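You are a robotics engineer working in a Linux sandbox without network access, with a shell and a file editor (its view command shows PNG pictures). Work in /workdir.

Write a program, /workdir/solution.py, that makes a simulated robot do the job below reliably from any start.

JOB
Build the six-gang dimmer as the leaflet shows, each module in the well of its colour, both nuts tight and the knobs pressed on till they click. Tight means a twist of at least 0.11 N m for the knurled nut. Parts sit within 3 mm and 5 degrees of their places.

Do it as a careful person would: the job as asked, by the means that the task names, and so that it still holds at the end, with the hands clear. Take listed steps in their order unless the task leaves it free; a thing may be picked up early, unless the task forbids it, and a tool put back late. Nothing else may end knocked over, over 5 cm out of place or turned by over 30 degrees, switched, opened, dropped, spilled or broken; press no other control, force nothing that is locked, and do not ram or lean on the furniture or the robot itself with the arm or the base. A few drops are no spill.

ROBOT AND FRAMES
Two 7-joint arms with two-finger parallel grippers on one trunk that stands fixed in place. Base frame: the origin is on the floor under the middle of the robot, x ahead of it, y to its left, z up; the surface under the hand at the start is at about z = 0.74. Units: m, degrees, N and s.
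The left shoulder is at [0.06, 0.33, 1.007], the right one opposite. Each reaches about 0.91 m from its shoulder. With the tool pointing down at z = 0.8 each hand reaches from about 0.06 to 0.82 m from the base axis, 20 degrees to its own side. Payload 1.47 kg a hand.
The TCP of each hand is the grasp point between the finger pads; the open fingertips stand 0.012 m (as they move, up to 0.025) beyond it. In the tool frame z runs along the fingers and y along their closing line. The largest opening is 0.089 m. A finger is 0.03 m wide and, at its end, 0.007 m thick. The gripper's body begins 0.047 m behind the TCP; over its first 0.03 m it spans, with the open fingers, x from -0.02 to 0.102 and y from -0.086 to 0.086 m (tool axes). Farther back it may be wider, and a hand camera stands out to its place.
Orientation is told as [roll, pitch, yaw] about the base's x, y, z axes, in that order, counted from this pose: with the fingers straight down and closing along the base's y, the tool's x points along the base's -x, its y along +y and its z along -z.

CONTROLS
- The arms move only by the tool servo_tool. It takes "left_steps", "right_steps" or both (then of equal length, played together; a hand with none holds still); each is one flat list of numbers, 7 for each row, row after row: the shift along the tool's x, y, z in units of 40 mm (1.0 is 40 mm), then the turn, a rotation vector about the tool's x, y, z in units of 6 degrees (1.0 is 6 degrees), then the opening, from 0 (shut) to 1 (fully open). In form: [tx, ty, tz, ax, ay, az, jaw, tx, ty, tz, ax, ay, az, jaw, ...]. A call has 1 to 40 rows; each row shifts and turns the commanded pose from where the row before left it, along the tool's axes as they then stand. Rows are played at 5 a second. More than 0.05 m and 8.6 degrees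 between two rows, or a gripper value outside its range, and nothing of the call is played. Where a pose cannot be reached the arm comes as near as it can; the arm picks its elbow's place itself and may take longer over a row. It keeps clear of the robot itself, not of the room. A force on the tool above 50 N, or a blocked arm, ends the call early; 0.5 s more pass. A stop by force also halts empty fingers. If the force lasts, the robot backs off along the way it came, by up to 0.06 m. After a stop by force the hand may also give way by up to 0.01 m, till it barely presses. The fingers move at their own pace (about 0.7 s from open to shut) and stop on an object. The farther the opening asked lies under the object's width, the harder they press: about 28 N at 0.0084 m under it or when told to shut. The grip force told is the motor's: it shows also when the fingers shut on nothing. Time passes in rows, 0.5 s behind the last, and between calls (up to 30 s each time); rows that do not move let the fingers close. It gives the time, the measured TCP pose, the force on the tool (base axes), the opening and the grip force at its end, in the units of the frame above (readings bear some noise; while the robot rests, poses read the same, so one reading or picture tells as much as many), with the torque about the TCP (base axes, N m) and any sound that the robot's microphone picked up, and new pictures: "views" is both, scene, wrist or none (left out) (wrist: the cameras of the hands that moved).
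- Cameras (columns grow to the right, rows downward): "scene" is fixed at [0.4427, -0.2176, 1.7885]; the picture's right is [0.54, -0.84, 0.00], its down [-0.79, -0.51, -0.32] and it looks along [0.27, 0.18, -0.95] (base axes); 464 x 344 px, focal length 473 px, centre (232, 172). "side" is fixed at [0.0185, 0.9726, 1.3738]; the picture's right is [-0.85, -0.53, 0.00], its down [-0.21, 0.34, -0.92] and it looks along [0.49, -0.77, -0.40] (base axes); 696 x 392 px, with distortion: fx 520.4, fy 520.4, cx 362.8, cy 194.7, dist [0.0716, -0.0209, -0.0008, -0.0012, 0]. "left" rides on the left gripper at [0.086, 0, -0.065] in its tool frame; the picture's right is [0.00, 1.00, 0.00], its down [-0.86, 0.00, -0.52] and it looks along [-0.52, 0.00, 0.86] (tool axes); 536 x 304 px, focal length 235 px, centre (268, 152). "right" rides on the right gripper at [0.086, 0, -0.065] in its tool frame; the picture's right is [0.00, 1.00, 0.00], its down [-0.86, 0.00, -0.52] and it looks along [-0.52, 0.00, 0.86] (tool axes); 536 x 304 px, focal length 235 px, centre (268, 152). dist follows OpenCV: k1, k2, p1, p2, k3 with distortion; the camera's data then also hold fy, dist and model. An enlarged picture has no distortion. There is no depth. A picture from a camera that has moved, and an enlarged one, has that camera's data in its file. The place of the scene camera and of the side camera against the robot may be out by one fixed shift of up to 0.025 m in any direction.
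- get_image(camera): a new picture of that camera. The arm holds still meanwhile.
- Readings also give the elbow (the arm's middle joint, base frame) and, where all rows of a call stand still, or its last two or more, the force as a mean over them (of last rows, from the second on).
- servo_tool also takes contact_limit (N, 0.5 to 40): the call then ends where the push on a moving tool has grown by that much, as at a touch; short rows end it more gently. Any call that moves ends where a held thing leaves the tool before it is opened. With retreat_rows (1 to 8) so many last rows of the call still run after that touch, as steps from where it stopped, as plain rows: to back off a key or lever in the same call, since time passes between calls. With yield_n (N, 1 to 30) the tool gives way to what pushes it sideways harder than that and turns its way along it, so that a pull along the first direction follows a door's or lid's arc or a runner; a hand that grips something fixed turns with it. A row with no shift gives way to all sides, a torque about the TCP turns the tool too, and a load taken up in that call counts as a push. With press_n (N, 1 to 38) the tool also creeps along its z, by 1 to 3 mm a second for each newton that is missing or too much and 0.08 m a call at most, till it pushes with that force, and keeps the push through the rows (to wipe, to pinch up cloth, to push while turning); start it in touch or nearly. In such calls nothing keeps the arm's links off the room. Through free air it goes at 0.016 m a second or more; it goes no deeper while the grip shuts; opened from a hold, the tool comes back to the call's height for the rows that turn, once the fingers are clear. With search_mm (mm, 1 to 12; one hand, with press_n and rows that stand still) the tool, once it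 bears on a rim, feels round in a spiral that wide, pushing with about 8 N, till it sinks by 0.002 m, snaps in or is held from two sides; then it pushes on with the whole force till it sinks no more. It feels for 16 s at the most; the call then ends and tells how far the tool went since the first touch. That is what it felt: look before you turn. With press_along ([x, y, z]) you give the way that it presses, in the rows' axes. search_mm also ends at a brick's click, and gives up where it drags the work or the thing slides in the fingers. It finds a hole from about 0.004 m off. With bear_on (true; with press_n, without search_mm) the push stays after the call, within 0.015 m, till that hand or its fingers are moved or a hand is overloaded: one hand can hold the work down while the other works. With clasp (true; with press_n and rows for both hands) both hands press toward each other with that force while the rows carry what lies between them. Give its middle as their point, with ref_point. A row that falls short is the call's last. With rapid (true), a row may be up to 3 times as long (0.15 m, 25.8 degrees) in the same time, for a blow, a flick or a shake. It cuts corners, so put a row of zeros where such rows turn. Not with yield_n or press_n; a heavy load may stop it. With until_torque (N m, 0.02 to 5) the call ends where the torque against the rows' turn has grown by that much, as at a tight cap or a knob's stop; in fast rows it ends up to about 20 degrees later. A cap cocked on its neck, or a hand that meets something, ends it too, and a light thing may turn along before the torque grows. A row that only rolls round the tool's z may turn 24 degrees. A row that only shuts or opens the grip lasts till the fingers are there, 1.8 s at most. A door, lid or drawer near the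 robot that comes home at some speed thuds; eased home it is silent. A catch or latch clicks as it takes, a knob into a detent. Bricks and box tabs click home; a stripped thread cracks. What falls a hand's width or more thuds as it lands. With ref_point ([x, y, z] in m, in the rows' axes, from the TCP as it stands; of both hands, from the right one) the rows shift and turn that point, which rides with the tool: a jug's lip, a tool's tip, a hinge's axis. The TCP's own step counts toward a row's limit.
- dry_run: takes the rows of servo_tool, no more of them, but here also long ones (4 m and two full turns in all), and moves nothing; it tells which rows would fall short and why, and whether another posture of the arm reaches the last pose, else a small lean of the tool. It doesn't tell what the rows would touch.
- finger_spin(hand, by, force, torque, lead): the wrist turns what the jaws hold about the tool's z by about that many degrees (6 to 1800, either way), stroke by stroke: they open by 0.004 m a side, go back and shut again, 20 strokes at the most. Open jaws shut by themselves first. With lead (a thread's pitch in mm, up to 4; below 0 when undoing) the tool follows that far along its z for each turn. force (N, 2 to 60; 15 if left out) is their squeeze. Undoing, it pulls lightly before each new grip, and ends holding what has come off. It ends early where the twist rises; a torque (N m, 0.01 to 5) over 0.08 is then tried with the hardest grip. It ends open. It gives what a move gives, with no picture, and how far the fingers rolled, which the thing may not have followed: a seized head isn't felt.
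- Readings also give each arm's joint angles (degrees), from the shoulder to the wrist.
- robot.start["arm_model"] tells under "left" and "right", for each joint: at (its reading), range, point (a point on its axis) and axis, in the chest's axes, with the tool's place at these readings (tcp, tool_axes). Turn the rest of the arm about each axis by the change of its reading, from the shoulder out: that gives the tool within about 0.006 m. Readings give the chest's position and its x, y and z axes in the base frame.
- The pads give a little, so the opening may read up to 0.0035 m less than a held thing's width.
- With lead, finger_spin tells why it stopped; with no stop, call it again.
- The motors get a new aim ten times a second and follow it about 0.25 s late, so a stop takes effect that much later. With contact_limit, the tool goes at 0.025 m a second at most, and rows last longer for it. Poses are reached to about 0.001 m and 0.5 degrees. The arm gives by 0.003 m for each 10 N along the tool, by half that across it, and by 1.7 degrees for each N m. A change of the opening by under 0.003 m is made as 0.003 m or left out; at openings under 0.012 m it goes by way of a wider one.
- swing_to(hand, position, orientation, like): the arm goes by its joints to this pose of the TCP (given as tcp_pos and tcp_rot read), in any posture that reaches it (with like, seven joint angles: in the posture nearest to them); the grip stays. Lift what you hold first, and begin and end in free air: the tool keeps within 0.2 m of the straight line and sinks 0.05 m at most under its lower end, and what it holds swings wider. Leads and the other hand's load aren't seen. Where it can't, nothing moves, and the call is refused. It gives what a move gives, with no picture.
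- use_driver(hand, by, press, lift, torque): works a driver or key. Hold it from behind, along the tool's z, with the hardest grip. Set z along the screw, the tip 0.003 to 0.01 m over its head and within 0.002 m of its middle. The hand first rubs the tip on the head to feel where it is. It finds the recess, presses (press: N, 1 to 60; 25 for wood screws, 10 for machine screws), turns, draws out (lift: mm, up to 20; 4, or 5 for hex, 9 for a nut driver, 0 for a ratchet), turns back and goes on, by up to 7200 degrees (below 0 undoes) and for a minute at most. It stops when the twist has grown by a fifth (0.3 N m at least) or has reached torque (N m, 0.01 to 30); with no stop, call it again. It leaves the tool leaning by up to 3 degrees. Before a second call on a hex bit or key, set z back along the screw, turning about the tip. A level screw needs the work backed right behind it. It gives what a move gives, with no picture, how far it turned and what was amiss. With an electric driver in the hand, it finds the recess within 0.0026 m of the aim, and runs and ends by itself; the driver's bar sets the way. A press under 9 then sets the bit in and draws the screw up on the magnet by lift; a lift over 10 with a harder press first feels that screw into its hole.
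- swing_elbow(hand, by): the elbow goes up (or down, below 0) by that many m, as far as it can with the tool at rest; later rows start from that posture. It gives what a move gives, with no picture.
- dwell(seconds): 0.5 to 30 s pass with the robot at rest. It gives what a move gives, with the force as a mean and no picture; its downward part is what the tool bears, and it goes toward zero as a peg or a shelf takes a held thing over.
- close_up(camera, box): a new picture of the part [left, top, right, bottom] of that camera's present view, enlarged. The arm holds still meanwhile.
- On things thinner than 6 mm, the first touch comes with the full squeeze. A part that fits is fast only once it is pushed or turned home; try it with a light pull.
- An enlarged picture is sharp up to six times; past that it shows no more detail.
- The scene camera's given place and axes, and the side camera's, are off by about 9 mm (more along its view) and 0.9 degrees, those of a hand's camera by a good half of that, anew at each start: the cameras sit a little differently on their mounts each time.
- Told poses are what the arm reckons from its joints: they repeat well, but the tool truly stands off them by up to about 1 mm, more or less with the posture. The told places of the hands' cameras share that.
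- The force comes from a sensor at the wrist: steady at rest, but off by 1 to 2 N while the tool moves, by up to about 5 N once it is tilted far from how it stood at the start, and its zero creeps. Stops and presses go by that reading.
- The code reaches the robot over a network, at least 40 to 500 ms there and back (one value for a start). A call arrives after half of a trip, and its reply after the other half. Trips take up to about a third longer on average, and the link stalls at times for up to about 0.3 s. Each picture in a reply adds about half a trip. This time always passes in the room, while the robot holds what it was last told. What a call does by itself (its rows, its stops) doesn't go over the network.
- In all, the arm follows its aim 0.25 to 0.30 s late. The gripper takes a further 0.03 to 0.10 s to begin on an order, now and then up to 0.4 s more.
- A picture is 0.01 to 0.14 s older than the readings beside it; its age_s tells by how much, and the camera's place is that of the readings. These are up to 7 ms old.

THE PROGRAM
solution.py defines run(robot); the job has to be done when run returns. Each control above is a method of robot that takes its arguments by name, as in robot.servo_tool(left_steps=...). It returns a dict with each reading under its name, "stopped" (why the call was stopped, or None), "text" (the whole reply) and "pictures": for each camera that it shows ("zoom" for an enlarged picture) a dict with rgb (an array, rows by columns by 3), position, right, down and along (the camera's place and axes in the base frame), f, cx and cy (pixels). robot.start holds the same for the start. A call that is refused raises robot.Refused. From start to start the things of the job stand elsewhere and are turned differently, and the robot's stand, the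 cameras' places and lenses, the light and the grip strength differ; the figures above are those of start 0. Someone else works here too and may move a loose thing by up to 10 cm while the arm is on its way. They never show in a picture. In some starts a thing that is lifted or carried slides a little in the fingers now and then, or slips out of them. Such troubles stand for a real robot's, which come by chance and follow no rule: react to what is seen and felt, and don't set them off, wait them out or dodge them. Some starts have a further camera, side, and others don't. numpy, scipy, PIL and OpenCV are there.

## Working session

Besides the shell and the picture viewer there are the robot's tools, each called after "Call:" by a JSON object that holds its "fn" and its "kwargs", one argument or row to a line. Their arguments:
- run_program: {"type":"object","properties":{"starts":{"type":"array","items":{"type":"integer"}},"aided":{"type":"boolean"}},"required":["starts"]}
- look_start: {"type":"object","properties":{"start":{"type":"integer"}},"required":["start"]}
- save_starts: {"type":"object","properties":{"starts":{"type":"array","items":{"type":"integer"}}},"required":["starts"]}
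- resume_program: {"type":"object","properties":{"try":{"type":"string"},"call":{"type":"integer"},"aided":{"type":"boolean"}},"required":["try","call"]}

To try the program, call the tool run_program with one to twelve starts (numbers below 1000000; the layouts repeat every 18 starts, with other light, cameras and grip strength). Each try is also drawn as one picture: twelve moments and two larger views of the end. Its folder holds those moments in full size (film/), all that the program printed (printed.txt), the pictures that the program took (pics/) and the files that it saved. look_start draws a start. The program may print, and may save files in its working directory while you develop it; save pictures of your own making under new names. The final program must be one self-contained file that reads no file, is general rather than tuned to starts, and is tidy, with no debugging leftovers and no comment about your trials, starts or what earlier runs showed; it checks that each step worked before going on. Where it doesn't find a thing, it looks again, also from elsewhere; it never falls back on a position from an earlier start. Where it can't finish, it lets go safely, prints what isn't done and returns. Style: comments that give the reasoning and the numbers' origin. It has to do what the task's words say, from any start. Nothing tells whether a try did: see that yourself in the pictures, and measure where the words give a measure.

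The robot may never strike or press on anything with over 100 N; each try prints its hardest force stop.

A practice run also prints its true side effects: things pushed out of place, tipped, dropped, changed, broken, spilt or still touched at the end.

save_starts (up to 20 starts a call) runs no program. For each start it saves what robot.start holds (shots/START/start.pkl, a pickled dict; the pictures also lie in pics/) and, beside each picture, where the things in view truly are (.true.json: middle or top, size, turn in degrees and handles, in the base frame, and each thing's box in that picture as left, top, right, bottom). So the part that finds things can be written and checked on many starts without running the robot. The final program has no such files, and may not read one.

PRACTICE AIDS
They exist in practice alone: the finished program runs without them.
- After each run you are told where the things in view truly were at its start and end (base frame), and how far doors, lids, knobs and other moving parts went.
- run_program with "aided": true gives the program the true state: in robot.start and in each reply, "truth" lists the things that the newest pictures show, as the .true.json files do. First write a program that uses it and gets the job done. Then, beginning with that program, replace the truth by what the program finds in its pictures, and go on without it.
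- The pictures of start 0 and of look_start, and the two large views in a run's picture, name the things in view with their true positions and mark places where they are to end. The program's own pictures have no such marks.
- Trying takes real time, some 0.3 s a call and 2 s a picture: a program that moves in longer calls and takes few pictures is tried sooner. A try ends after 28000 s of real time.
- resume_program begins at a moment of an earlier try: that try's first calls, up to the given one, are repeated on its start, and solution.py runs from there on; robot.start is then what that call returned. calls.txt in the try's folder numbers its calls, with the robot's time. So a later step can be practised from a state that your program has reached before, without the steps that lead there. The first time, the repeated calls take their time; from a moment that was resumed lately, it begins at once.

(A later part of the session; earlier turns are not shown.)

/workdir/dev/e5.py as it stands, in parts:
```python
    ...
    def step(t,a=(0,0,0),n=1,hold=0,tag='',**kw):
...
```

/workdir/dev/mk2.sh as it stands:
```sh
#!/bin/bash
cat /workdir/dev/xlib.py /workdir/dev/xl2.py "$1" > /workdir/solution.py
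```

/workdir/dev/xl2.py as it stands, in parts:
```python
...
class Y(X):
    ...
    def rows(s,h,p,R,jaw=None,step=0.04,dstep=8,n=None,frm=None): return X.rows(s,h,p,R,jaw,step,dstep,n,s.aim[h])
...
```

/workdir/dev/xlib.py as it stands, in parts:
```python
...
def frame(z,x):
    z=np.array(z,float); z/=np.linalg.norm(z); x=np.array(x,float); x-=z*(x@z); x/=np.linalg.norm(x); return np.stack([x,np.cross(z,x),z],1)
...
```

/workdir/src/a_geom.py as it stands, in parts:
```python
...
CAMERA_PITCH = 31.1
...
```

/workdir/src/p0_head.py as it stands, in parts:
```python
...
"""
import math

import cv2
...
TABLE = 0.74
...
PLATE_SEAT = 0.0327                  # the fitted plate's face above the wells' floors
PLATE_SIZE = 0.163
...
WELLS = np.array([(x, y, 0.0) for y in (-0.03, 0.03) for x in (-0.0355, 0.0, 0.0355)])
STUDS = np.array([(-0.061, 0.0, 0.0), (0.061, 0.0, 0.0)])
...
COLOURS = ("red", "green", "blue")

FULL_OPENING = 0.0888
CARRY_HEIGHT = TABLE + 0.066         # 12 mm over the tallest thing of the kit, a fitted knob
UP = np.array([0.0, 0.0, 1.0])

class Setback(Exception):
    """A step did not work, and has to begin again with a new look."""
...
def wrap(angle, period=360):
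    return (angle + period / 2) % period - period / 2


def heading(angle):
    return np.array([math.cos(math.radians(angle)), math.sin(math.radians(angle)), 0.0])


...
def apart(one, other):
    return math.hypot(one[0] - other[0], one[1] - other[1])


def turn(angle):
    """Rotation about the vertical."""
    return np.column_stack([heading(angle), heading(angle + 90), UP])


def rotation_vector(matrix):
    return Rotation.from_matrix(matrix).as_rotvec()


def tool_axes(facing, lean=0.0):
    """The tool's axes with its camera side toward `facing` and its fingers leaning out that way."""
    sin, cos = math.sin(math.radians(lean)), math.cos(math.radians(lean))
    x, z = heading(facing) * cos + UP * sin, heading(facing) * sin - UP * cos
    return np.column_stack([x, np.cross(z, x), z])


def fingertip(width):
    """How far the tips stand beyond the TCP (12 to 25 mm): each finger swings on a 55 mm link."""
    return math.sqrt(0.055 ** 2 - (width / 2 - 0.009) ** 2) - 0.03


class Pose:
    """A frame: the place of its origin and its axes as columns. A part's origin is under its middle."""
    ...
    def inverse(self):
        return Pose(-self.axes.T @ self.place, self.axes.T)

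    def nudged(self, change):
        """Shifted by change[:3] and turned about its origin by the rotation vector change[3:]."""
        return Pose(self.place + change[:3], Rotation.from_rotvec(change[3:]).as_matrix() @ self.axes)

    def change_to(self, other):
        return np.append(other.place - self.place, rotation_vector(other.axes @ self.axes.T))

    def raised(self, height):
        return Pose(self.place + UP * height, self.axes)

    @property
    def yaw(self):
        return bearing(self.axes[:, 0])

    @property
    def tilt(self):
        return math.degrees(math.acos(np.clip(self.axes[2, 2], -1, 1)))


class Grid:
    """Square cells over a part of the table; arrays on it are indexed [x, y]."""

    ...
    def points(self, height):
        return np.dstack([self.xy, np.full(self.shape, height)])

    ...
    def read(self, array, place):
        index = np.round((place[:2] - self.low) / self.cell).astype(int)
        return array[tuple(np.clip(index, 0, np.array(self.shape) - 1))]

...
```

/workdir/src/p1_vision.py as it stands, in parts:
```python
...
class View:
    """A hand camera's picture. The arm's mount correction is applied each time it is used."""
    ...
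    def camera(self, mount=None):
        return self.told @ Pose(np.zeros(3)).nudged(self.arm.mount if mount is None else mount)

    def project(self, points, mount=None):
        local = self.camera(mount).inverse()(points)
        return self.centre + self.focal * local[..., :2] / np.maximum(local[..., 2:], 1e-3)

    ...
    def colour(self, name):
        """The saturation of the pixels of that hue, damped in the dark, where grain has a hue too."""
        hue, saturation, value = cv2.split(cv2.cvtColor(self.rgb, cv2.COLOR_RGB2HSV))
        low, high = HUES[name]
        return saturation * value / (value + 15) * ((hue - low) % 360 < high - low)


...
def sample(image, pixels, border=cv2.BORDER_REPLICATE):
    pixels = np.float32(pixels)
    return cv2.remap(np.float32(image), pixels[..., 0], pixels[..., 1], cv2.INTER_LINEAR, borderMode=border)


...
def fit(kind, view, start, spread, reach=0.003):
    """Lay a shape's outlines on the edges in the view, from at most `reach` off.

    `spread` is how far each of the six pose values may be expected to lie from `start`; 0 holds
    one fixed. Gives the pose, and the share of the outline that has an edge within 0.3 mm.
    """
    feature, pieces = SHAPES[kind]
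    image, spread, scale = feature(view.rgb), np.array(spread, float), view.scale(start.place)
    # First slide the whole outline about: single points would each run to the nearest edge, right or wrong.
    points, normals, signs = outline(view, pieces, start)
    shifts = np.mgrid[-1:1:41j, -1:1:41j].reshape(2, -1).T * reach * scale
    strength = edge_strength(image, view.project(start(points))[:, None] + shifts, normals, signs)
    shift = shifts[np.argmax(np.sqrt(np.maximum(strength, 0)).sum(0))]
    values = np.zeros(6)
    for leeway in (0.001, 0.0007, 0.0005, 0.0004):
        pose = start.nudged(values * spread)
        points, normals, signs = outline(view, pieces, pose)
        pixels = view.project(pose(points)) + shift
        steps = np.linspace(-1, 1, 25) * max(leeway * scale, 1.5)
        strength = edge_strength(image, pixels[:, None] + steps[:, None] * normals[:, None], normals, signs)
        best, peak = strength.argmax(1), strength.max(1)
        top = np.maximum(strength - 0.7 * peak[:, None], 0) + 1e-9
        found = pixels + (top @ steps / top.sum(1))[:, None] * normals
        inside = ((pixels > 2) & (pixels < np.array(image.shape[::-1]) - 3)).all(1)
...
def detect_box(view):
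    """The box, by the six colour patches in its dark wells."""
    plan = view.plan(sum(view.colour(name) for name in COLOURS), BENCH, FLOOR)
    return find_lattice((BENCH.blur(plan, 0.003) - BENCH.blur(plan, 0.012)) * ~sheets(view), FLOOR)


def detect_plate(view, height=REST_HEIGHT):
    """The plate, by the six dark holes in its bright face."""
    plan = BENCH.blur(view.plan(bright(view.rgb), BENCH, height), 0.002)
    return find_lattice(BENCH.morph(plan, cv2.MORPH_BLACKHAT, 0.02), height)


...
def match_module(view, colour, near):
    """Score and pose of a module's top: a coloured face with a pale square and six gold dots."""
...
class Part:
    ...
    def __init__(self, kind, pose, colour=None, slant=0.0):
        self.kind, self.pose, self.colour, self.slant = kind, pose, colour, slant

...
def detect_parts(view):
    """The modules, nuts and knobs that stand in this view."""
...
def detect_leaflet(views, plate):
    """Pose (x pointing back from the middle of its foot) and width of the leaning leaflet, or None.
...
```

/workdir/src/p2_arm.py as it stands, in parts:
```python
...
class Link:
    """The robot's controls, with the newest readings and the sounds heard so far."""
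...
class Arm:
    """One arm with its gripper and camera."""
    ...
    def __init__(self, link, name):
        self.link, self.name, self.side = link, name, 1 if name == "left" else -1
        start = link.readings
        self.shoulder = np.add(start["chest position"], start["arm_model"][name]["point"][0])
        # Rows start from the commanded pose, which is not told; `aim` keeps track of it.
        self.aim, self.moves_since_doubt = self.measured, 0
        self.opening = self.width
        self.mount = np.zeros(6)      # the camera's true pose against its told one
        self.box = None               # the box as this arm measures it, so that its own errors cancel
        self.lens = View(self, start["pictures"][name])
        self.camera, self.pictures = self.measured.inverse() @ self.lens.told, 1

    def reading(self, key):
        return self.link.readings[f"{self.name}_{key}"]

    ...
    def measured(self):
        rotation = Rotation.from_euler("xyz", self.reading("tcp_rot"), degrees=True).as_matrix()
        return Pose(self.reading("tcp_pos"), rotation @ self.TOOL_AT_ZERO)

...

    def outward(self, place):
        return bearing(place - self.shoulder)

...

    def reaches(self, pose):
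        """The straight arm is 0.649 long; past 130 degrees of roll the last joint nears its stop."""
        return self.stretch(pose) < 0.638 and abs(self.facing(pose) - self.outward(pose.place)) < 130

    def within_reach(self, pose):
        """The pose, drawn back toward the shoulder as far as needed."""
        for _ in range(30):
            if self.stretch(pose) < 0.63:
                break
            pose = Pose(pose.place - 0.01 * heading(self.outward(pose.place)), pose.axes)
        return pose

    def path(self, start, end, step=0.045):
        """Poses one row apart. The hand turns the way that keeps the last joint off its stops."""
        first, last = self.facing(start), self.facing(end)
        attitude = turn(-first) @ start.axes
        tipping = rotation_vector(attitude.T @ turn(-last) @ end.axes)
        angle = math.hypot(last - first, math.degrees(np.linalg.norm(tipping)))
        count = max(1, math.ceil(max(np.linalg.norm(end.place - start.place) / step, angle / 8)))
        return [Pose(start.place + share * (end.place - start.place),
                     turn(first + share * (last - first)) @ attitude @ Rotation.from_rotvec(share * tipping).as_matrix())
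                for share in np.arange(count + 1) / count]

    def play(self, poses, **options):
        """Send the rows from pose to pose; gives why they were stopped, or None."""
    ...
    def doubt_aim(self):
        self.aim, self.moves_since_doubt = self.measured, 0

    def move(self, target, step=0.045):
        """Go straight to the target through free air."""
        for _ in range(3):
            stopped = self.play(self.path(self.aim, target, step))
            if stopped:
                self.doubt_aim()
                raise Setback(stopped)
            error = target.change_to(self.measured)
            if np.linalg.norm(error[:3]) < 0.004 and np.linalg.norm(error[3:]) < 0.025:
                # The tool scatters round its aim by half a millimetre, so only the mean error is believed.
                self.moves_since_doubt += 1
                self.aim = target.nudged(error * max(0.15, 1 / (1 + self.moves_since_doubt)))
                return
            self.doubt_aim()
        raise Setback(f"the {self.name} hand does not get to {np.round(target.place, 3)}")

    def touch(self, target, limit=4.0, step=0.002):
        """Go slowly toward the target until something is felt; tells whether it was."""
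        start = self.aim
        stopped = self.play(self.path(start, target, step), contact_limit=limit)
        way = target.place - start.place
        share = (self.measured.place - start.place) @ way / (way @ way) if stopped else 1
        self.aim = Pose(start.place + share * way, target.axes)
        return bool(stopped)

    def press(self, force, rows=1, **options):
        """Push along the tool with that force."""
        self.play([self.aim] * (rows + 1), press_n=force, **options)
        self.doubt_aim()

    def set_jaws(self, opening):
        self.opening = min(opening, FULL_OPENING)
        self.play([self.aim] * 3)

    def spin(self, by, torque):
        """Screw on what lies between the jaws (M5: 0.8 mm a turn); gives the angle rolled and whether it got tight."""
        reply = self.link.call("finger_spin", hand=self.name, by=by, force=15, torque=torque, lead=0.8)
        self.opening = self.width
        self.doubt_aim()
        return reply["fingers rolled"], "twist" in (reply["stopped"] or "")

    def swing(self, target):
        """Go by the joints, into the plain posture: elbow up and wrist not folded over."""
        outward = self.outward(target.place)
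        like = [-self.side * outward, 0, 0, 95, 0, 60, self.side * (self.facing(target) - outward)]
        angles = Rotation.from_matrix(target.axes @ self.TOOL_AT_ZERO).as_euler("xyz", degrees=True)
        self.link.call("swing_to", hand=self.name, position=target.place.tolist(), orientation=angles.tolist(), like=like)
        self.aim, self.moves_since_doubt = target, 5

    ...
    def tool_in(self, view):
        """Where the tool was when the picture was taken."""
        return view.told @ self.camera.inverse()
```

```bash
cd /workdir && rm -f src/a_geom.py src/b_vision.py src/c_detect.py dev/t_s1.py dev/t_s2.py dev/t_s3.py && cat > src/p3_plan.py <<'E'
from p2_arm import *

# ---------------------------------------------------------------------------------- planning

def block(xs, ys, zs, spacing):
    """Points that fill a block."""
    axes = [np.linspace(low, high, math.ceil((high - low) / spacing) + 1) for low, high in (xs, ys, zs)]
    return np.stack(np.meshgrid(*axes), -1).reshape(-1, 3)


HAND_BODY = np.vstack([
    block((-0.02, 0.102), (-0.086, 0.086), (-0.077, -0.047), 0.016),     # as the robot's data give it
    block((-0.06, 0.105), (-0.06, 0.06), (-0.16, -0.072), 0.02),         # motor and camera
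    block((-0.135, 0.045), (-0.06, 0.06), (-0.31, -0.19), 0.03),         # the wrist's last joints
])


class Grip:
    """A way to hold a part of that width, with the fingers' lowest corner `height` over its foot.

    `tool` is the tool's pose in a frame at the foot whose x is the way the hand faces. `facings`
    count from the part's own x. `inserts` tells whether the part can be fitted with this grip.
    """

    def __init__(self, width, height, lean=0, shift=0.0, facings=range(0, 360, 15), inserts=False):
        self.width, self.lean, self.facings, self.inserts = width, lean, facings, inserts
        self.opening = width + 0.012
        self.cost = lean / 20 + abs(shift) / 0.007
        axes, tip = tool_axes(0, lean), fingertip(width)
        # The more the finger leans, the nearer to its corner the part has to be for the pad to cover it.
        place = -axes @ (shift - 0.015 * min(1, lean / 45), 0, tip)
        place[2] = height - (axes @ (-0.015, 0, tip))[2]
        self.tool = Pose(place, axes)
        finger = np.vstack([block((-0.015, 0.015), (self.opening / 2, self.opening / 2 + thickness), (tip - far, tip - near), spacing)
                            for thickness, near, far, spacing in ((0.007, 0, 0.008, 0.005), (0.012, 0.008, 0.038, 0.008),
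                                                                  (0.036, 0.038, 0.075, 0.012))])
        self.points = np.vstack([finger, finger * (1, -1, 1), HAND_BODY])

    def at(self, place, facing):
        return Pose(place, turn(facing)) @ self.tool


def grips(width, height, inserting_lean, **options):
    """Upright first; each 10 degrees of lean add some 40 mm of reach, and a shift gets past a neighbour."""
    ways = [(0, 0.0), (0, 0.007), (0, -0.007), (10, 0.0), (20, 0.0), (35, 0.0), (45, 0.0), (55, 0.0)]
    return [Grip(width, height, lean, shift, inserts=lean <= inserting_lean, **options) for lean, shift in ways]


# In the box there is room for the fingers only at a module's ends, and above the wells' 9 mm walls.
# A nut is spun about the tool's axis, so it is fitted upright.
GRIPS = {
    "module": grips(0.038, 0.016, 20, facings=(0, 180)) + grips(0.027, 0.016, -1, facings=(90, 270)),
    "knob": grips(0.024, 0.004, 20),
    "nut": grips(0.018, 0.002, 0),
}
# The plate is wider than the hand opens: a corner of each finger goes 5 mm into its two middle holes.
PLATE_GRIP = Grip(0.051, -0.005, 45, facings=(0, 180))

# Solids are upright prisms: (middle, half length, half width, rounding, top) in their owner's frame.
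SOLIDS = {
    "module": [((0, 0), 0.0135, 0.019, 0, 0.03), ((0, 0), 0, 0, 0.005, 0.045)],
    "knob": [((0, 0), 0, 0, 0.012, 0.016)],
    "nut": [((0, 0), 0, 0, 0.009, 0.0135)],
    "plate": [((0, 0), PLATE_SIZE / 2, PLATE_SIZE / 2, 0, 0)],
    "rest": [((0, 0), 0.057, 0.05, 0, 0)],
    # Walls, what is fitted inside, lugs, and the conduit's stub (at either of its two possible places).
    "box": [((0, 0), 0.069, 0.069, 0, 0.031), ((0, 0), 0.07, 0.042, 0, 0.051), ((0, 0), 0.091, 0.011, 0, 0.002),
            ((-0.03, -0.075), 0.011, 0.01, 0, 0.024), ((0.03, 0.075), 0.011, 0.01, 0, 0.024)],
}


def distance(points, things):
    """How near the points come to any of the (kind, pose) things."""
    nearest = 1.0
    for kind, pose in things:
        local = pose.inverse()(points)
        for middle, half_length, half_width, rounding, top in SOLIDS[kind]:
            beside = np.linalg.norm(np.maximum(abs(local[:, :2] - middle) - (half_length, half_width), 0), axis=1)
            nearest = np.hypot(np.maximum(beside - rounding, 0), np.maximum(local[:, 2] - top, 0)).min(initial=nearest)
    return nearest


class Slot:
    """A part's place in the dimmer: where its foot comes to rest in the box's frame as it is set on."""

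    def __init__(self, kind, foot, colour=None):
        self.kind, self.foot, self.colour, self.done = kind, foot, colour, False

    def takes(self, part):
        return (self.kind, self.colour) == (part.kind, part.colour)

    def seat(self, arm, facing):
        return arm.box @ Pose(self.foot, turn(facing))


class Plan:
    """Which arm takes a part and how, and into which slot (facing `landing` from the box's x), if any."""

    def __init__(self, cost, arm, part, grip, facing, slot=None, landing=None):
        self.cost, self.arm, self.part, self.grip, self.facing = cost, arm, part, grip, facing
        self.slot, self.landing = slot, landing

    @property
    def tool(self):
        return self.grip.at(self.part.place, self.facing)


def landings(arm, grip, slots):
    """(effort, slot, facing) of the ways to the slots; the fingers have room only between the two rows."""
    ways = [(arm.effort(slot.seat(arm, facing) @ grip.tool), slot, facing) for slot in slots for facing in (0, 180)]
    return [way for way in ways if grip.inserts and way[0] < math.inf]


class Bench:
    """What is known to stand on the table."""

    def __init__(self):
        self.fixtures, self.parts, self.leaflet = {}, [], None

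    def leaflet_distance(self, points):
        """The leaflet leans back by 30 degrees and is 0.27 high; its place is known to about 12 mm."""
        if self.leaflet is None:
            return 1.0
        pose, width = self.leaflet
        x, y, z = pose.inverse()(points).T
        return np.max([z * 0.5 - x * 0.866, abs(y) - width / 2, z - 0.27], 0).min() - 0.012

    def clearance(self, points, without=()):
        things = [thing for thing in self.fixtures.items() if thing[0] not in without]
        things += [(part.kind, part.pose) for part in self.parts if part not in without]
        return min(distance(points[points[:, 2] < CARRY_HEIGHT], things), self.leaflet_distance(points))

    def note(self, view):
        """Take in the parts that a wide view shows on the open table."""
        for seen in detect_parts(view):
            spot = seen.place[None]
            if seen.slant > 1 or distance(spot, self.fixtures.items()) < 0.007 or self.leaflet_distance(spot) < -0.01:
                continue
            known = min(self.parts, key=lambda part: apart(part.place, seen.place), default=None)
            if known is None or apart(known.place, seen.place) > (0.026 if known.kind == "module" else 0.018):
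                self.parts.append(seen)
            elif (known.kind, known.colour) == (seen.kind, seen.colour):
                if seen.slant < max(known.slant, 0.6):
                    known.pose, known.slant = seen.pose, seen.slant
            elif known.kind == "knob":      # half hidden, a module's or nut's bright top passes for one
                self.parts[self.parts.index(known)] = seen

    def plan(self, arms, parts, slots):
        """The cheapest way to take one of the parts that keeps 2 mm from all else, or None."""
        options = []
        for arm, part in itertools.product(arms, parts):
            for grip in GRIPS[part.kind]:
                # A part that this grip cannot fit is first set down at a better place, which takes as long again.
                ways = landings(arm, grip, [slot for slot in slots if slot.takes(part)])
                cost, slot, landing = min(ways, key=lambda way: way[0], default=(4, None, None))
                cost += grip.cost + 3 * part.failures + 0.5 * arm.parked
                for facing in np.add(grip.facings, part.pose.yaw):
                    effort = arm.effort(grip.at(part.place, facing))
                    if effort < math.inf:
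                        options.append(Plan(cost + effort, arm, part, grip, facing, slot, landing))
        best = None
        for option in sorted(options, key=lambda option: option.cost):
            if best and option.cost > best.cost:
                break
            clearance = self.clearance(option.tool(option.grip.points), [option.part])
            option.cost += max(0, 0.007 - clearance) / 0.002
            if clearance > 0.002 and (best is None or option.cost < best.cost):
                best = option
        return best

    def free_spot(self, plan, taker):
        """Place and facing, nearest to where the part was, to set it down for `taker` to take it upright."""
        arm, origin = plan.arm, plan.part.place
        roll = wrap(plan.facing - arm.outward(origin))
        spots = sorted(block((0.4, 0.74), (-0.5, 0.5), (TABLE, TABLE), 0.02), key=lambda spot: apart(spot, origin))
        for room, spot in itertools.product((0.06, 0.04), spots):
            if 0.4 < apart(spot, taker.shoulder) < 0.64 and self.clearance(spot[None], [plan.part]) > room \
                    and apart(spot, arm.box.place) > 0.1 + room:
                for facing in arm.outward(spot) + np.array([roll, 0, 45, -45]):
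                    tool = plan.grip.at(spot, facing)
                    if arm.effort(tool) < math.inf and self.clearance(tool(plan.grip.points), [plan.part]) > 0.008:
                        return spot, facing
        raise Setback("there is no free spot on the table")
E
cat > src/p4_job.py <<'E'
from p3_plan import *

# ----------------------------------------------------------------------------------- the job

# Heights from the wells' floors: where a part's foot comes to rest when set on, and where it
# would stop if it missed (a well's wall, a stud's tip, a shaft's tip).
SET_ON = {"module": -0.0005, "nut": 0.038, "knob": 0.035}
ENTRY = {"module": 0.009, "nut": 0.0417, "knob": 0.045}


class Job:
    def __init__(self, robot):
        self.link = Link(robot)
        self.arms = [Arm(self.link, name) for name in ("left", "right")]
        self.bench = Bench()
        self.slots = []
        self.surveys = 0
        self.plate_fitted = False

    # --- getting about

    def rise(self, arm):
        """Straight up, till the fingers and what they hold pass over everything."""
        lowest = arm.aim([(x, 0, fingertip(arm.width)) for x in (-0.015, 0.015)])[:, 2].min()
        if arm.held:
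            lowest = min(lowest, (arm.aim @ arm.held).place[2])
        if lowest < CARRY_HEIGHT - 0.004:
            arm.move(arm.aim.raised(CARRY_HEIGHT - lowest), step=0.015)

    def travel(self, arm, target):
        """To a pose above the kit, round the leaflet if need be, with the other arm out of the way."""
        for other in self.arms:
            if other is not arm and not other.parked:
                self.park(other)
        if arm.folded and not arm.held:
            self.park(arm)
        self.rise(arm)
        arm.parked = False
        for back in (0, 0.05, 0.1, 0.15, 0.2):
            corners = [Pose(pose.place - (back, 0, 0), pose.axes) for pose in (arm.aim, target)]
            if back == 0.2 or all(self.bench.leaflet_distance(pose(HAND_BODY)) > 0.002 for pose in arm.path(*corners)[1:-1]):
                arm.move(target, via=corners if back else ())
                return

    def park(self, arm):
        home = Pose((0.42, 0.45 * arm.side, 1.0), tool_axes(0))
        if not arm.parked and arm.aim.place[2] < 1.0:
            self.rise(arm)
            arm.move(arm.within_reach(Pose(arm.aim.place - (max(0, arm.aim.place[0] - 0.6), 0, 0), arm.aim.axes).raised(0.08)))
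        arm.swing(home)
        arm.parked = True

    def look(self, arm, place, facing, lean, where):
        """Bring the hand to where it has `place` at that point of its own frame."""
        axes = tool_axes(facing, lean)
        self.travel(arm, arm.within_reach(Pose(place - axes @ where, axes)))

    # --- finding things

    def survey(self):
        """Wide views of all the table from straight above; each survey takes other viewpoints."""
        shift_x, shift_y = ((0, 0), (0.11, 0.1), (-0.07, -0.08))[self.surveys % 3]
        self.surveys += 1
        views = []
        for arm in self.arms:
            arm.opening = 0.02
            for x, y in ((0.45, 0.12), (0.73, 0.12), (0.73, 0.4), (0.45, 0.4)):
                place = (min(x + shift_x, 0.76), arm.side * (y + shift_y), 1.0)
                self.travel(arm, arm.within_reach(Pose(place, tool_axes(0, CAMERA_PITCH))))
                views.append(arm.view())
        return views

    def calibrate(self, arm, box):
        """Find the camera's mount error and the box together, from views all round the hand's axis."""
        arm.opening, sightings = 0.06, []
        for roll, lean, depth in ((0, CAMERA_PITCH, 0.13), (100, 0, 0.14), (100, 0, 0.24), (20, 0, 0.14),
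                                  (-110, 0, 0.24), (-60, 0, 0.22), (-60, 0, 0.13)):
            self.look(arm, box.place, arm.outward(box.place) + arm.side * roll, lean, (0, 0, depth))
            view = arm.view(box.place, 0.085)
            score, rough = detect_box(view)
            if score > 0.05:
                rough = Pose(rough.place, turn(box.yaw + wrap(rough.yaw - box.yaw, 180)))
                pose, quality = fit("box", view, rough, (0.01, 0.01, 0.01, 0.02, 0.02, 0.1))
                if quality > 0.5:
                    sightings.append((view, pose))
        if len(sightings) < 5:
            raise Setback("the box is not seen well enough")
        mount, box, unexplained = solve_mount(sightings, box)
        if unexplained > 0.0008:
            raise Setback("the views of the box disagree")
        arm.mount, arm.box = mount, box
        return [view for view, _ in sightings]

    def learn_bench(self):
        """Find the box and the colours of its wells, the plate, the leaflet and the parts."""
        views = self.survey()
        score, plate = max(map(detect_plate, views), key=lambda found: found[0])
        if score < 0.4:
            raise Setback("the plate is not in view")
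        self.bench.leaflet = detect_leaflet(views, plate)
        boxes = [found for found in map(detect_box, views) if apart(found[1].place, plate.place) > 0.1]
        score, box = max(boxes, key=lambda found: found[0], default=(0, None))
        if score < 0.08:
            raise Setback("the box is not in view")
        box_views = [view for arm in self.arms[::-1] for view in self.calibrate(arm, box)]
        colours = [max(COLOURS, key=lambda name: sum(
            sample(view.colour(name), view.project(view.arm.box(well))[None, None]).item() for view in box_views))
            for well in WELLS]
        # Now that the cameras are calibrated the same pictures give true places.
        plate = max(map(detect_plate, views), key=lambda found: found[0])[1]
        self.bench.fixtures = {"box": self.arms[0].box, "plate": plate, "rest": plate}
        self.bench.leaflet = detect_leaflet(views, plate)
        for view in views:
            self.bench.note(view)
        self.slots = [Slot("module", well + UP * SET_ON["module"], colour) for well, colour in zip(WELLS, colours)]
        self.slots += [Slot(kind, place + UP * SET_ON[kind]) for kind, places in (("nut", STUDS), ("knob", WELLS)) for place in places]

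    def inspect(self, plan):
        """Look at the part from near by, and at its neighbours: someone may have moved any of them."""
        arm, part = plan.arm, plan.part
        arm.opening = plan.grip.opening
        self.look(arm, part.place, plan.facing, min(plan.grip.lean, 35), (0.02, 0, 0.12))
        self.bench.note(arm.view())
        view = arm.view(part.place + UP * 0.015, 0.036)
        module = part.kind == "module"
        start = match_module(view, part.colour, part.place)[1] if module else part.pose
        pose, quality = fit(part.kind, view, start, (0.005, 0.005, 0, 0, 0, 0.1 * module), 0.005)
        if quality < 0.5:
            self.bench.parts.remove(part)
            raise Setback(f"there is no {part.kind} at {np.round(part.place[:2], 2)}")
        part.pose, part.slant = pose, 0.0

    # --- handling

    def take(self, plan):
        arm, grip = plan.arm, plan.grip
        arm.opening = grip.opening
        self.travel(arm, plan.tool.raised(CARRY_HEIGHT - TABLE))
        if arm.touch(plan.tool, limit=5, step=0.004):
            raise Setback(f"the fingers met something beside the {plan.part.kind}")
        arm.set_jaws(grip.width - 0.01)       # 8.4 mm under its width give the full squeeze
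        if not grip.width - 0.004 < arm.width < grip.width + 0.002:
            raise Setback(f"the fingers did not find the {plan.part.kind}")
        x, _, z = arm.measured.inverse()(plan.part.place)      # the fingers have centred it along y
        arm.held = Pose((x, 0, z), grip.tool.axes.T)

    def release(self, arm, room=0.007):
        arm.held = None
        arm.set_jaws(arm.width + room)
        self.rise(arm)

    def set_down(self, plan, taker):
        """Put the held part on a free spot of the table."""
        arm, part = plan.arm, plan.part
        spot, facing = self.bench.free_spot(plan, taker)
        tool = Pose(spot, turn(facing)) @ arm.held.inverse()
        self.travel(arm, tool.raised(CARRY_HEIGHT - TABLE))
        arm.touch(tool.raised(0.008), step=0.004) or arm.touch(tool.raised(-0.002), limit=3)
        part.pose = Pose(spot, turn(part.pose.yaw + facing - plan.facing))
        self.release(arm, 0.012)

    def see_held(self, arm, kind, spread, radius):
        """Measure how the part sits in the fingers: it may have slid."""
        view = arm.view((arm.measured @ arm.held)((0, 0, 0.012)), radius)
        tool = arm.tool_in(view)
        pose, quality = fit(kind, view, tool @ arm.held, spread, 0.005)
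        if quality < 0.4:
            raise Setback(f"the {kind} is not seen in the fingers")
        arm.held = tool.inverse() @ pose

    def insert(self, plan):
        """Set the held part into its well, or onto its stud or shaft."""
        arm, kind = plan.arm, plan.slot.kind
        seat, lead_in = plan.slot.seat(arm, plan.landing), ENTRY[kind] - SET_ON[kind]
        self.travel(arm, seat.raised(CARRY_HEIGHT - seat.place[2]) @ arm.held.inverse())
        self.see_held(arm, kind, (0.003, 0.0003, 0.0002, 0, 0, 0), 0.028)
        tool = seat @ arm.held.inverse()
        arm.move(tool.raised(CARRY_HEIGHT - seat.place[2]))
        arm.touch(tool.raised(lead_in + 0.004), step=0.004) or arm.touch(tool.raised(-0.003), step=0.0015)
        if arm.measured.place[2] > tool.place[2] + lead_in / 2:
            arm.press(8, search_mm=3)
        if arm.measured.place[2] > tool.place[2] + lead_in / 2:
            raise Setback(f"the {kind} does not go in")

    def feel_top(self, arm, place, facing, lean):
        """Set the shut fingertips on the top expected at `place`; gives how much higher it is."""
        tool = Grip(0, 0, lean).at(place, facing)
        self.rise(arm)
        arm.opening = 0
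        arm.move(tool.raised(CARRY_HEIGHT - place[2] + 0.004))
        arm.set_jaws(0)
        if not arm.touch(tool.raised(-0.004), limit=3, step=0.0015):
            raise Setback("nothing is felt where the part was set on")
        return tool

    def seat_module(self, plan):
        self.release(plan.arm, 0.006)
        self.check_module(plan.slot, plan.arm.view(plan.slot.seat(plan.arm, 0)((0, 0, 0.03)), 0.03))

    def check_module(self, slot, view):
        seat = slot.seat(view.arm, 0)
        pose, quality = fit("module", view, seat, (0.002, 0.002, 0.0002, 0, 0, 0.05), 0.004)
        if quality < 0.5 or apart(pose.place, seat.place) > 0.003:
            raise Setback(f"no {slot.colour} module is seen in its well")

    def tighten_nut(self, plan):
        """Run the nut down its 5.5 mm of thread (some seven turns) and tighten it."""
        arm = plan.arm
        face = plan.slot.seat(arm, plan.landing).raised(PLATE_SEAT - SET_ON["nut"])
        arm.held, total = None, 0
        for by in (360, 1800, 1800, 1800, 1800):
            rolled, tight = arm.spin(by, 0.13)
            total += rolled
            # The hand lags behind the sinking nut, so go on with the fingertips just over the plate.
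            arm.touch(face @ Grip(0.018, 0.0025).tool, step=0.001)
            if tight:
                break
        # The twist asked is felt a little early; 0.19 N m is about where the pads start to slip.
        if not (tight and arm.spin(90, 0.19)[1]):
            raise Setback("the nut does not get tight")
        tool = self.feel_top(arm, face((0, 0, 0.0135)), face.yaw, 0)
        if abs(arm.measured.place[2] - tool.place[2]) > 0.002:
            raise Setback("the nut is not down on the plate")

    def click_knob(self, plan):
        """The click takes about 18 N, at which the knob slides in the grip: so push on its top."""
        arm = plan.arm
        top = plan.slot.seat(arm, plan.landing).raised(0.016)
        heard = len(self.link.sounds)
        self.release(arm)
        self.feel_top(arm, top.place, top.yaw, plan.grip.lean)
        for force in (26, 36):
            arm.press(force, rows=8)
            if len(self.link.sounds) > heard:
                return
        raise Setback("the knob does not click")

    def handle(self, parts, slots):
        """Bring the handiest of the parts into one of the slots, or else nearer to them."""
        plan = self.bench.plan(self.arms, parts, slots)
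        if plan is None:
            self.bench.parts = []
            for view in self.survey():
                self.bench.note(view)
            raise Setback("no part that is needed could be taken; looked over the table again")
        arm, part = plan.arm, plan.part
        part.failures += 1
        self.inspect(plan)
        plan = self.bench.plan([arm], [part], slots)
        if plan is None:
            raise Setback(f"there is no room to grip the {part.kind}")
        self.take(plan)
        try:
            if plan.slot:
                self.insert(plan)
        except Setback:
            if arm.holding:
                self.set_down(plan, arm)
            raise
        if plan.slot:
            self.bench.parts.remove(part)
            {"module": self.seat_module, "nut": self.tighten_nut, "knob": self.click_knob}[part.kind](plan)
            plan.slot.done = True
        else:
            own = [slot for slot in slots if slot.takes(part)]
            takers = [each for each in self.arms if any(landings(each, grip, own) for grip in GRIPS[part.kind])]
            self.set_down(plan, arm if arm in takers or not takers or plan.grip.lean > 20 else takers[0])
            part.failures -= 1

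    def open_slots(self, kind):
        return [slot for slot in self.slots if slot.kind == kind and not slot.done]

    def fit_next(self, kind):
        slots = self.open_slots(kind)
        self.handle([part for part in self.bench.parts if any(slot.takes(part) for slot in slots)], slots)

    def under_plate(self):
        """Parts so near the box that the fitted plate would overhang the fingers' way to them."""
        return [part for part in self.bench.parts if part.kind != "module"
                and abs(self.bench.fixtures["box"].inverse()(part.place)[:2]).max() < PLATE_SIZE / 2 + 0.018]

    def see_plate(self, arm, facing):
        """The plate's full pose, from a new look at where it was last."""
        last = self.bench.fixtures["plate"]
        arm.opening = 0.053
        self.look(arm, last.place, facing, 45, (-0.043, 0, 0.15))
        score, rough = detect_plate(arm.view(), last.place[2])
        if score < 0.4:
            raise Setback("the plate is not in view")
        view = arm.view(rough.place, 0.11)
        rough = Pose(rough.place, turn(facing + wrap(rough.yaw - facing, 180)))
        pose, quality = fit("plate", view, rough, (0.005, 0.005, 0.005, 0.01, 0.01, 0.1))
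        self.bench.fixtures["plate"] = pose if quality > 0.5 else rough
        if quality < 0.5:
            raise Setback("the plate is not seen well enough")
        return pose

    def fit_plate(self):
        plate, grip = self.bench.fixtures["plate"], PLATE_GRIP
        ways = [(arm.effort(grip.at(plate.place, plate.yaw + facing)) + arm.effort(grip.at(arm.box((0, 0, 0.05)), arm.box.yaw + landing)),
                 arm, plate.yaw + facing, landing) for arm in self.arms for facing in grip.facings for landing in grip.facings]
        _, arm, facing, landing = min(ways, key=lambda way: way[0])
        plate = self.see_plate(arm, facing)
        tool = plate @ grip.tool
        self.travel(arm, tool.raised(0.035))
        arm.touch(tool.raised(0.008), step=0.004)
        arm.settle(tool.raised(0.008))
        # The corners bottom in the holes 6.2 mm deep; they need a little play there to close in.
        if not arm.touch(tool.raised(-0.004), limit=2.5, step=0.001) or arm.measured.place[2] > tool.place[2] + 0.002:
            raise Setback("the fingers did not find the plate's holes")
        arm.move(arm.aim.raised(0.0012))
        arm.set_jaws(0.04)
        if not 0.044 < arm.width < 0.051:
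            raise Setback("the fingers did not grip the plate")
        arm.held = arm.measured.inverse() @ plate
        arm.move(arm.aim.raised(0.045), step=0.01)
        seat = arm.box @ Pose(UP * PLATE_SEAT, turn(landing))
        self.travel(arm, seat.raised(0.045) @ arm.held.inverse())
        self.see_held(arm, "plate", (0.002, 0.002, 0.002, 0.03, 0.03, 0.03), 0.07)
        # The corners meet the middle shafts' tips 17.5 mm over the seat; from there the plate drops onto the studs.
        tool = seat.raised(0.0185) @ arm.held.inverse()
        arm.touch(tool, step=0.003)
        arm.settle(tool)
        self.bench.fixtures["plate"] = seat
        self.release(arm, 0.005)
        plate = self.see_plate(arm, seat.yaw)
        if np.linalg.norm(plate.place - seat.place) > 0.003 or plate.tilt > 1.5:
            raise Setback("the plate is not seated")
        self.plate_fitted = True

    # --- the whole

    def next_step(self):
        """What the leaflet has next, or None when all is done."""
        if not self.slots:
            return self.learn_bench
        if self.open_slots("module"):
            return lambda: self.fit_next("module")
        if not self.plate_fitted:
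            return (lambda: self.handle(self.under_plate(), [])) if self.under_plate() else self.fit_plate
        for kind in ("nut", "knob"):
            if self.open_slots(kind):
                return lambda: self.fit_next(kind)
        return None

    def let_go(self):
        """Empty the hands where they are, and lift them clear."""
        for arm in self.arms:
            if not arm.parked:
                self.release(arm)

    def build(self):
        for arm in self.arms:
            self.park(arm)
        setbacks = 0
        while (step := self.next_step()) and setbacks < 12:
            try:
                step()
            except Setback as setback:
                print(f"{self.link.readings['time_s']:.0f} s: {setback}")
                setbacks += 1
                self.let_go()
        for arm in self.arms:
            self.park(arm)
        left = [" ".join(filter(None, (slot.colour, slot.kind))) for slot in self.slots if not slot.done]
        left += [] if self.plate_fitted else ["faceplate"]
        print("Not fitted: " + ", ".join(left) if left else "The dimmer is built.")


def run(robot):
    Job(robot).build()
E
python - <<'E'
import re
p='src/p0_head.py'; s=open(p).read()
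s=s.replace("import math\n","import itertools\nimport math\n")
s=s.replace("FULL_OPENING = 0.0888\n","FULL_OPENING = 0.0888\nCAMERA_PITCH = 31                    # with the hand leaning by this much its camera looks straight down\n")
s=s.replace('''    def change_to(self, other):''','''    def moved(self, change):
        """The same along and about its own axes."""
        return self @ Pose(np.zeros(3)).nudged(change)

    def change_to(self, other):''')
open(p,'w').write(s)
p='src/p1_vision.py'; s=open(p).read()
s=s.replace("self.told @ Pose(np.zeros(3)).nudged(self.arm.mount if mount is None else mount)","self.told.moved(self.arm.mount if mount is None else mount)")
s=s.replace("start.nudged(","start.moved(")
s=s.replace("may be expected to lie from `start`; 0 holds\n    one fixed.","may be expected to lie from `start`, in its axes;\n    0 holds one fixed.")
s=s.replace("self.kind, self.pose, self.colour, self.slant = kind, pose, colour, slant","self.kind, self.pose, self.colour, self.slant, self.failures = kind, pose, colour, slant, 0")
open(p,'w').write(s)
p='src/p2_arm.py'; s=open(p).read()
s=s.replace('''        self.opening = self.width
        self.mount''','''        self.opening, self.parked = self.width, False
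        self.held = None              # the pose of the held part in the tool's frame
        self.mount''')
s=s.replace('''    def outward(self, place):''','''    @property
    def holding(self):
        """The fingers are told to go well under a part's width, and get there once it has slipped out."""
        return self.held is not None and self.width > self.opening + 0.003

    @property
    def folded(self):
        """Leaning far can turn the forearm over, which costs reach and the last joint's range."""
        return abs(self.reading("joint angles")[4]) > 110

    def outward(self, place):''')
s=s.replace('''    def reaches(self, pose):
        """The straight arm is 0.649 long; past 130 degrees of roll the last joint nears its stop."""
        return self.stretch(pose) < 0.638 and abs(self.facing(pose) - self.outward(pose.place)) < 130
''','''    def effort(self, pose):
        """How awkward it is to come down to the pose: about 0 to 3, infinite where the arm cannot.

        The straight arm is 0.649 long; past 130 degrees of roll the last joint nears its stop.
        """
        stretch = max(self.stretch(pose), self.stretch(pose.raised(0.06)))
        roll = abs(self.facing(pose) - self.outward(pose.place))
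        return roll / 100 + max(0, stretch - 0.62) / 0.012 if stretch < 0.64 and roll < 130 else math.inf
''')
s=s.replace('''    def within_reach(self, pose):
        """The pose, drawn back toward the shoulder as far as needed."""
        for _ in range(30):
            if self.stretch(pose) < 0.63:
                break
            pose = Pose(pose.place - 0.01 * heading(self.outward(pose.place)), pose.axes)
        return pose
''','''    def within_reach(self, pose, limit=0.63):
        """The pose, drawn back toward the shoulder as far as needed."""
        for _ in range(10):
            pose = Pose(pose.place - max(0, self.stretch(pose) - limit) * heading(self.outward(pose.place)), pose.axes)
        return pose
''')
s=s.replace('''    def move(self, target, step=0.045):
        """Go straight to the target through free air."""
        for _ in range(3):
            stopped = self.play(self.path(self.aim, target, step))
''','''    def route(self, corners, step):
        """Poses one row apart through all the corners, bent inward where a straight line leaves the reach."""
        rough = [pose for start, end in zip(corners, corners[1:]) for pose in self.path(start, end, 0.9 * step)[1:]]
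        rough = [corners[0]] + [self.within_reach(pose, 0.641) for pose in rough[:-1]] + [corners[-1]]
        return [corners[0]] + [pose for start, end in zip(rough, rough[1:]) for pose in self.path(start, end, step, 8.4)[1:]]

    def move(self, target, step=0.045, via=()):
        """Go to the target through free air."""
        for attempt in range(3):
            stopped = self.play(self.route([self.aim, *(() if attempt else via), target], step))
''')
s=s.replace("def path(self, start, end, step=0.045):","def path(self, start, end, step=0.045, turn_step=8.0):").replace("angle / 8)))","angle / turn_step)))")
s=s.replace('''    def touch(self, target,''','''    def settle(self, target, tolerance=0.0003):
        """Trim the pose till it reads true: each small move scatters anew."""
        for _ in range(6):
            error = target.change_to(self.measured)
            if np.linalg.norm(error[:3]) < tolerance and np.linalg.norm(error[3:]) < 10 * tolerance:
                return
            self.play([self.aim, self.aim.nudged(-0.6 * error)])
            self.aim = target

    def touch(self, target,''')
s=s.replace('''        """Push along the tool with that force."""
        self.play([self.aim] * (rows + 1), press_n=force, **options)''','''        """Push straight down with that force."""
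        self.play([self.aim] * (rows + 1), press_n=force, press_along=(-UP @ self.aim.axes).tolist(), **options)''')
s=s.replace('''        reply = self.link.call("finger_spin", hand=self.name, by=by, force=15, torque=torque, lead=0.8)
        self.opening = self.width
        self.doubt_aim()
''','''        facing, last_joint = self.facing(self.aim), self.reading("joint angles")[6]
        reply = self.link.call("finger_spin", hand=self.name, by=by, force=15, torque=torque, lead=0.8)
        self.opening = self.width
        self.doubt_aim()
        # The last stroke can end anywhere; roll the open hand back the way it came.
        roll = self.side * (self.reading("joint angles")[6] - last_joint)
        back = -roll - wrap(self.facing(self.aim) - facing - roll)
        shares = np.linspace(0, 1, math.ceil(abs(back) / 20) + 1)
        poses = [Pose(self.aim.place, turn(share * back) @ self.aim.axes) for share in shares]
        self.play(poses)
        self.aim = poses[-1]
''')
open(p,'w').write(s)
E
cat > dev/build.py <<'E'
"""build.py [dev [extra.py]] : joins src/p*.py into solution.py"""
import sys,glob,re
parts=[re.sub(r'^from p\d\w* import \*\n','',open(f).read(),flags=re.M).strip('\n') for f in sorted(glob.glob('/workdir/src/p*.py'))]
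s='\n\n\n'.join(parts)+'\n'
if len(sys.argv)>1:
    s+='\n\n'+open('/workdir/dev/hooks.py').read()
    for f in sys.argv[2:]: s+='\n\n'+open(f).read()
open('/workdir/solution.py','w').write(s); compile(s,'solution.py','exec'); print(len(s.split('\n')),'lines')
E
cat > dev/hooks.py <<'E'
# ---- development hooks
import pickle, traceback, functools, time
LOG, PICS, STACK, STATE = [], [], [], {}
def _r(v, n=1, k=1000): return np.round(np.asarray(v, float) * k, n).tolist()
def log(*a):
    LOG.append('%6.1f %s %s' % (STATE['link'].readings['time_s'] if 'link' in STATE else 0, '/'.join(STACK[-2:]), ' '.join(str(x) for x in a)))
def _trace(cls, name):
    f = getattr(cls, name)
    @functools.wraps(f)
    def g(*a, **k):
        STACK.append(name)
        try: return f(*a, **k)
        except Setback as e:
            if not getattr(e, 'seen', 0): log('SETBACK', e); e.seen = 1
            raise
        finally: STACK.pop()
    setattr(cls, name, g)
for _n, _f in list(vars(Job).items()):
    if callable(_f) and _n not in ('__init__', 'build', 'next_step', 'open_slots', 'under_plate', 'fit_next'): _trace(Job, _n)
_call = Link.call
def call(self, control, **k):
    STATE['link'] = self
    r = _call(self, control, **k)
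    if r.get('truth'): STATE['truth'] = r['truth']
    if 'time_s' in r and control != 'get_image':
        h = k.get('hand') or ('left' if 'left_steps' in k else 'right')
        extra = [l[:230] for l in r['text'].split('\n') if not l.startswith(('time_s', 'left_', 'right_', 'chest', 'truth')) and 'joints allow' not in l]
        o = {a: b for a, b in k.items() if not a.endswith('steps') and a not in ('hand', 'like', 'position', 'orientation', 'press_along')}
        log('#%d' % STATE.get('n', 0), h[0], control[:5], len(k.get(h + '_steps', ())) // 7, o or '', _r(r[h + '_tcp_pos']), r[h + '_tcp_rot'], 'F', r[h + '_force'], 'w', _r(r[h + '_grip_width']), [round(q) for q in r[h + '_joint angles']], extra or '')
    STATE['n'] = STATE.get('n', 0) + 1
    return r
Link.call = call
_vinit = View.__init__
def vinit(self, arm, picture):
    _vinit(self, arm, picture); self.index = len(PICS)
    d = {k: v for k, v in picture.items() if k != 'rgb'}
    d.update(png=cv2.imencode('.png', np.asarray(picture['rgb'])[..., ::-1])[1], tag='/'.join(STACK), hand=arm.name, tcp=(arm.measured.place, arm.measured.axes), width=arm.width,
             truth=STATE.get('truth'), held=arm.held and (arm.held.place, arm.held.axes), time=arm.link.readings['time_s'], fits=[])
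    PICS.append(d)
View.__init__ = vinit
_fit = fit
def fit(kind, view, start, spread, reach=0.003):
    p, q = _fit(kind, view, start, spread, reach); d = start.inverse() @ p
    PICS[view.index]['fits'].append(dict(kind=kind, start=(start.place, start.axes), pose=(p.place, p.axes), q=q))
    log('FIT', view.index, kind, 'q %.2f' % q, _r(p.place), 'yaw %.1f' % p.yaw, 'd', _r(d.place), _r(np.degrees(rotation_vector(d.axes)), 1, 1)); return p, q
_solve = solve_mount
def solve_mount(s, box):
    m, b, e = _solve(s, box); log('MOUNT', _r(m[:3]), _r(np.degrees(m[3:]), 2, 1), 'box', _r(b.place), '%.2f' % b.yaw, 'rms', _r(e, 2), len(s)); return m, b, e
_plan = Bench.plan
def plan(self, arms, parts, slots):
    p = _plan(self, arms, parts, slots)
    if len(arms) > 1: log('PARTS', [(q.kind[0] + (q.colour or ' ')[0].strip(), *_r(q.place[:2], 0)) for q in self.parts])
    if p: log('PLAN', p.arm.name, p.part.kind, p.part.colour, _r(p.part.place[:2]), 'lean', p.grip.lean, 'w', p.grip.width, 'facing %.0f cost %.1f' % (p.facing, p.cost), 'clear', _r(self.clearance(p.tool(p.grip.points), [p.part])), p.slot and _r(p.slot.foot[:2]), p.landing)
    return p
Bench.plan = plan
def main(job): job.build()
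def run(robot):
    job = None
    try:
        job = Job(robot); main(job)
    except Exception: print(traceback.format_exc()[-1500:])
    finally:
        open('log.txt', 'w').write('\n'.join(LOG) + '\n')
        arms = {a.name: dict(mount=a.mount, camera=(a.camera.place, a.camera.axes), box=a.box and (a.box.place, a.box.axes)) for a in job.arms} if job else {}
        pickle.dump(dict(pics=PICS, arms=arms, truth=robot.start.get('truth')), open('data.pkl', 'wb'))
        print('t=%.0f cpu=%.0f pics=%d' % (STATE['link'].readings['time_s'], time.process_time(), len(PICS)))
E
python dev/build.py dev; python -m pyflakes solution.py 2>&1 | head
```

```text
1283 lines
python3.13: No module named pyflakes
```

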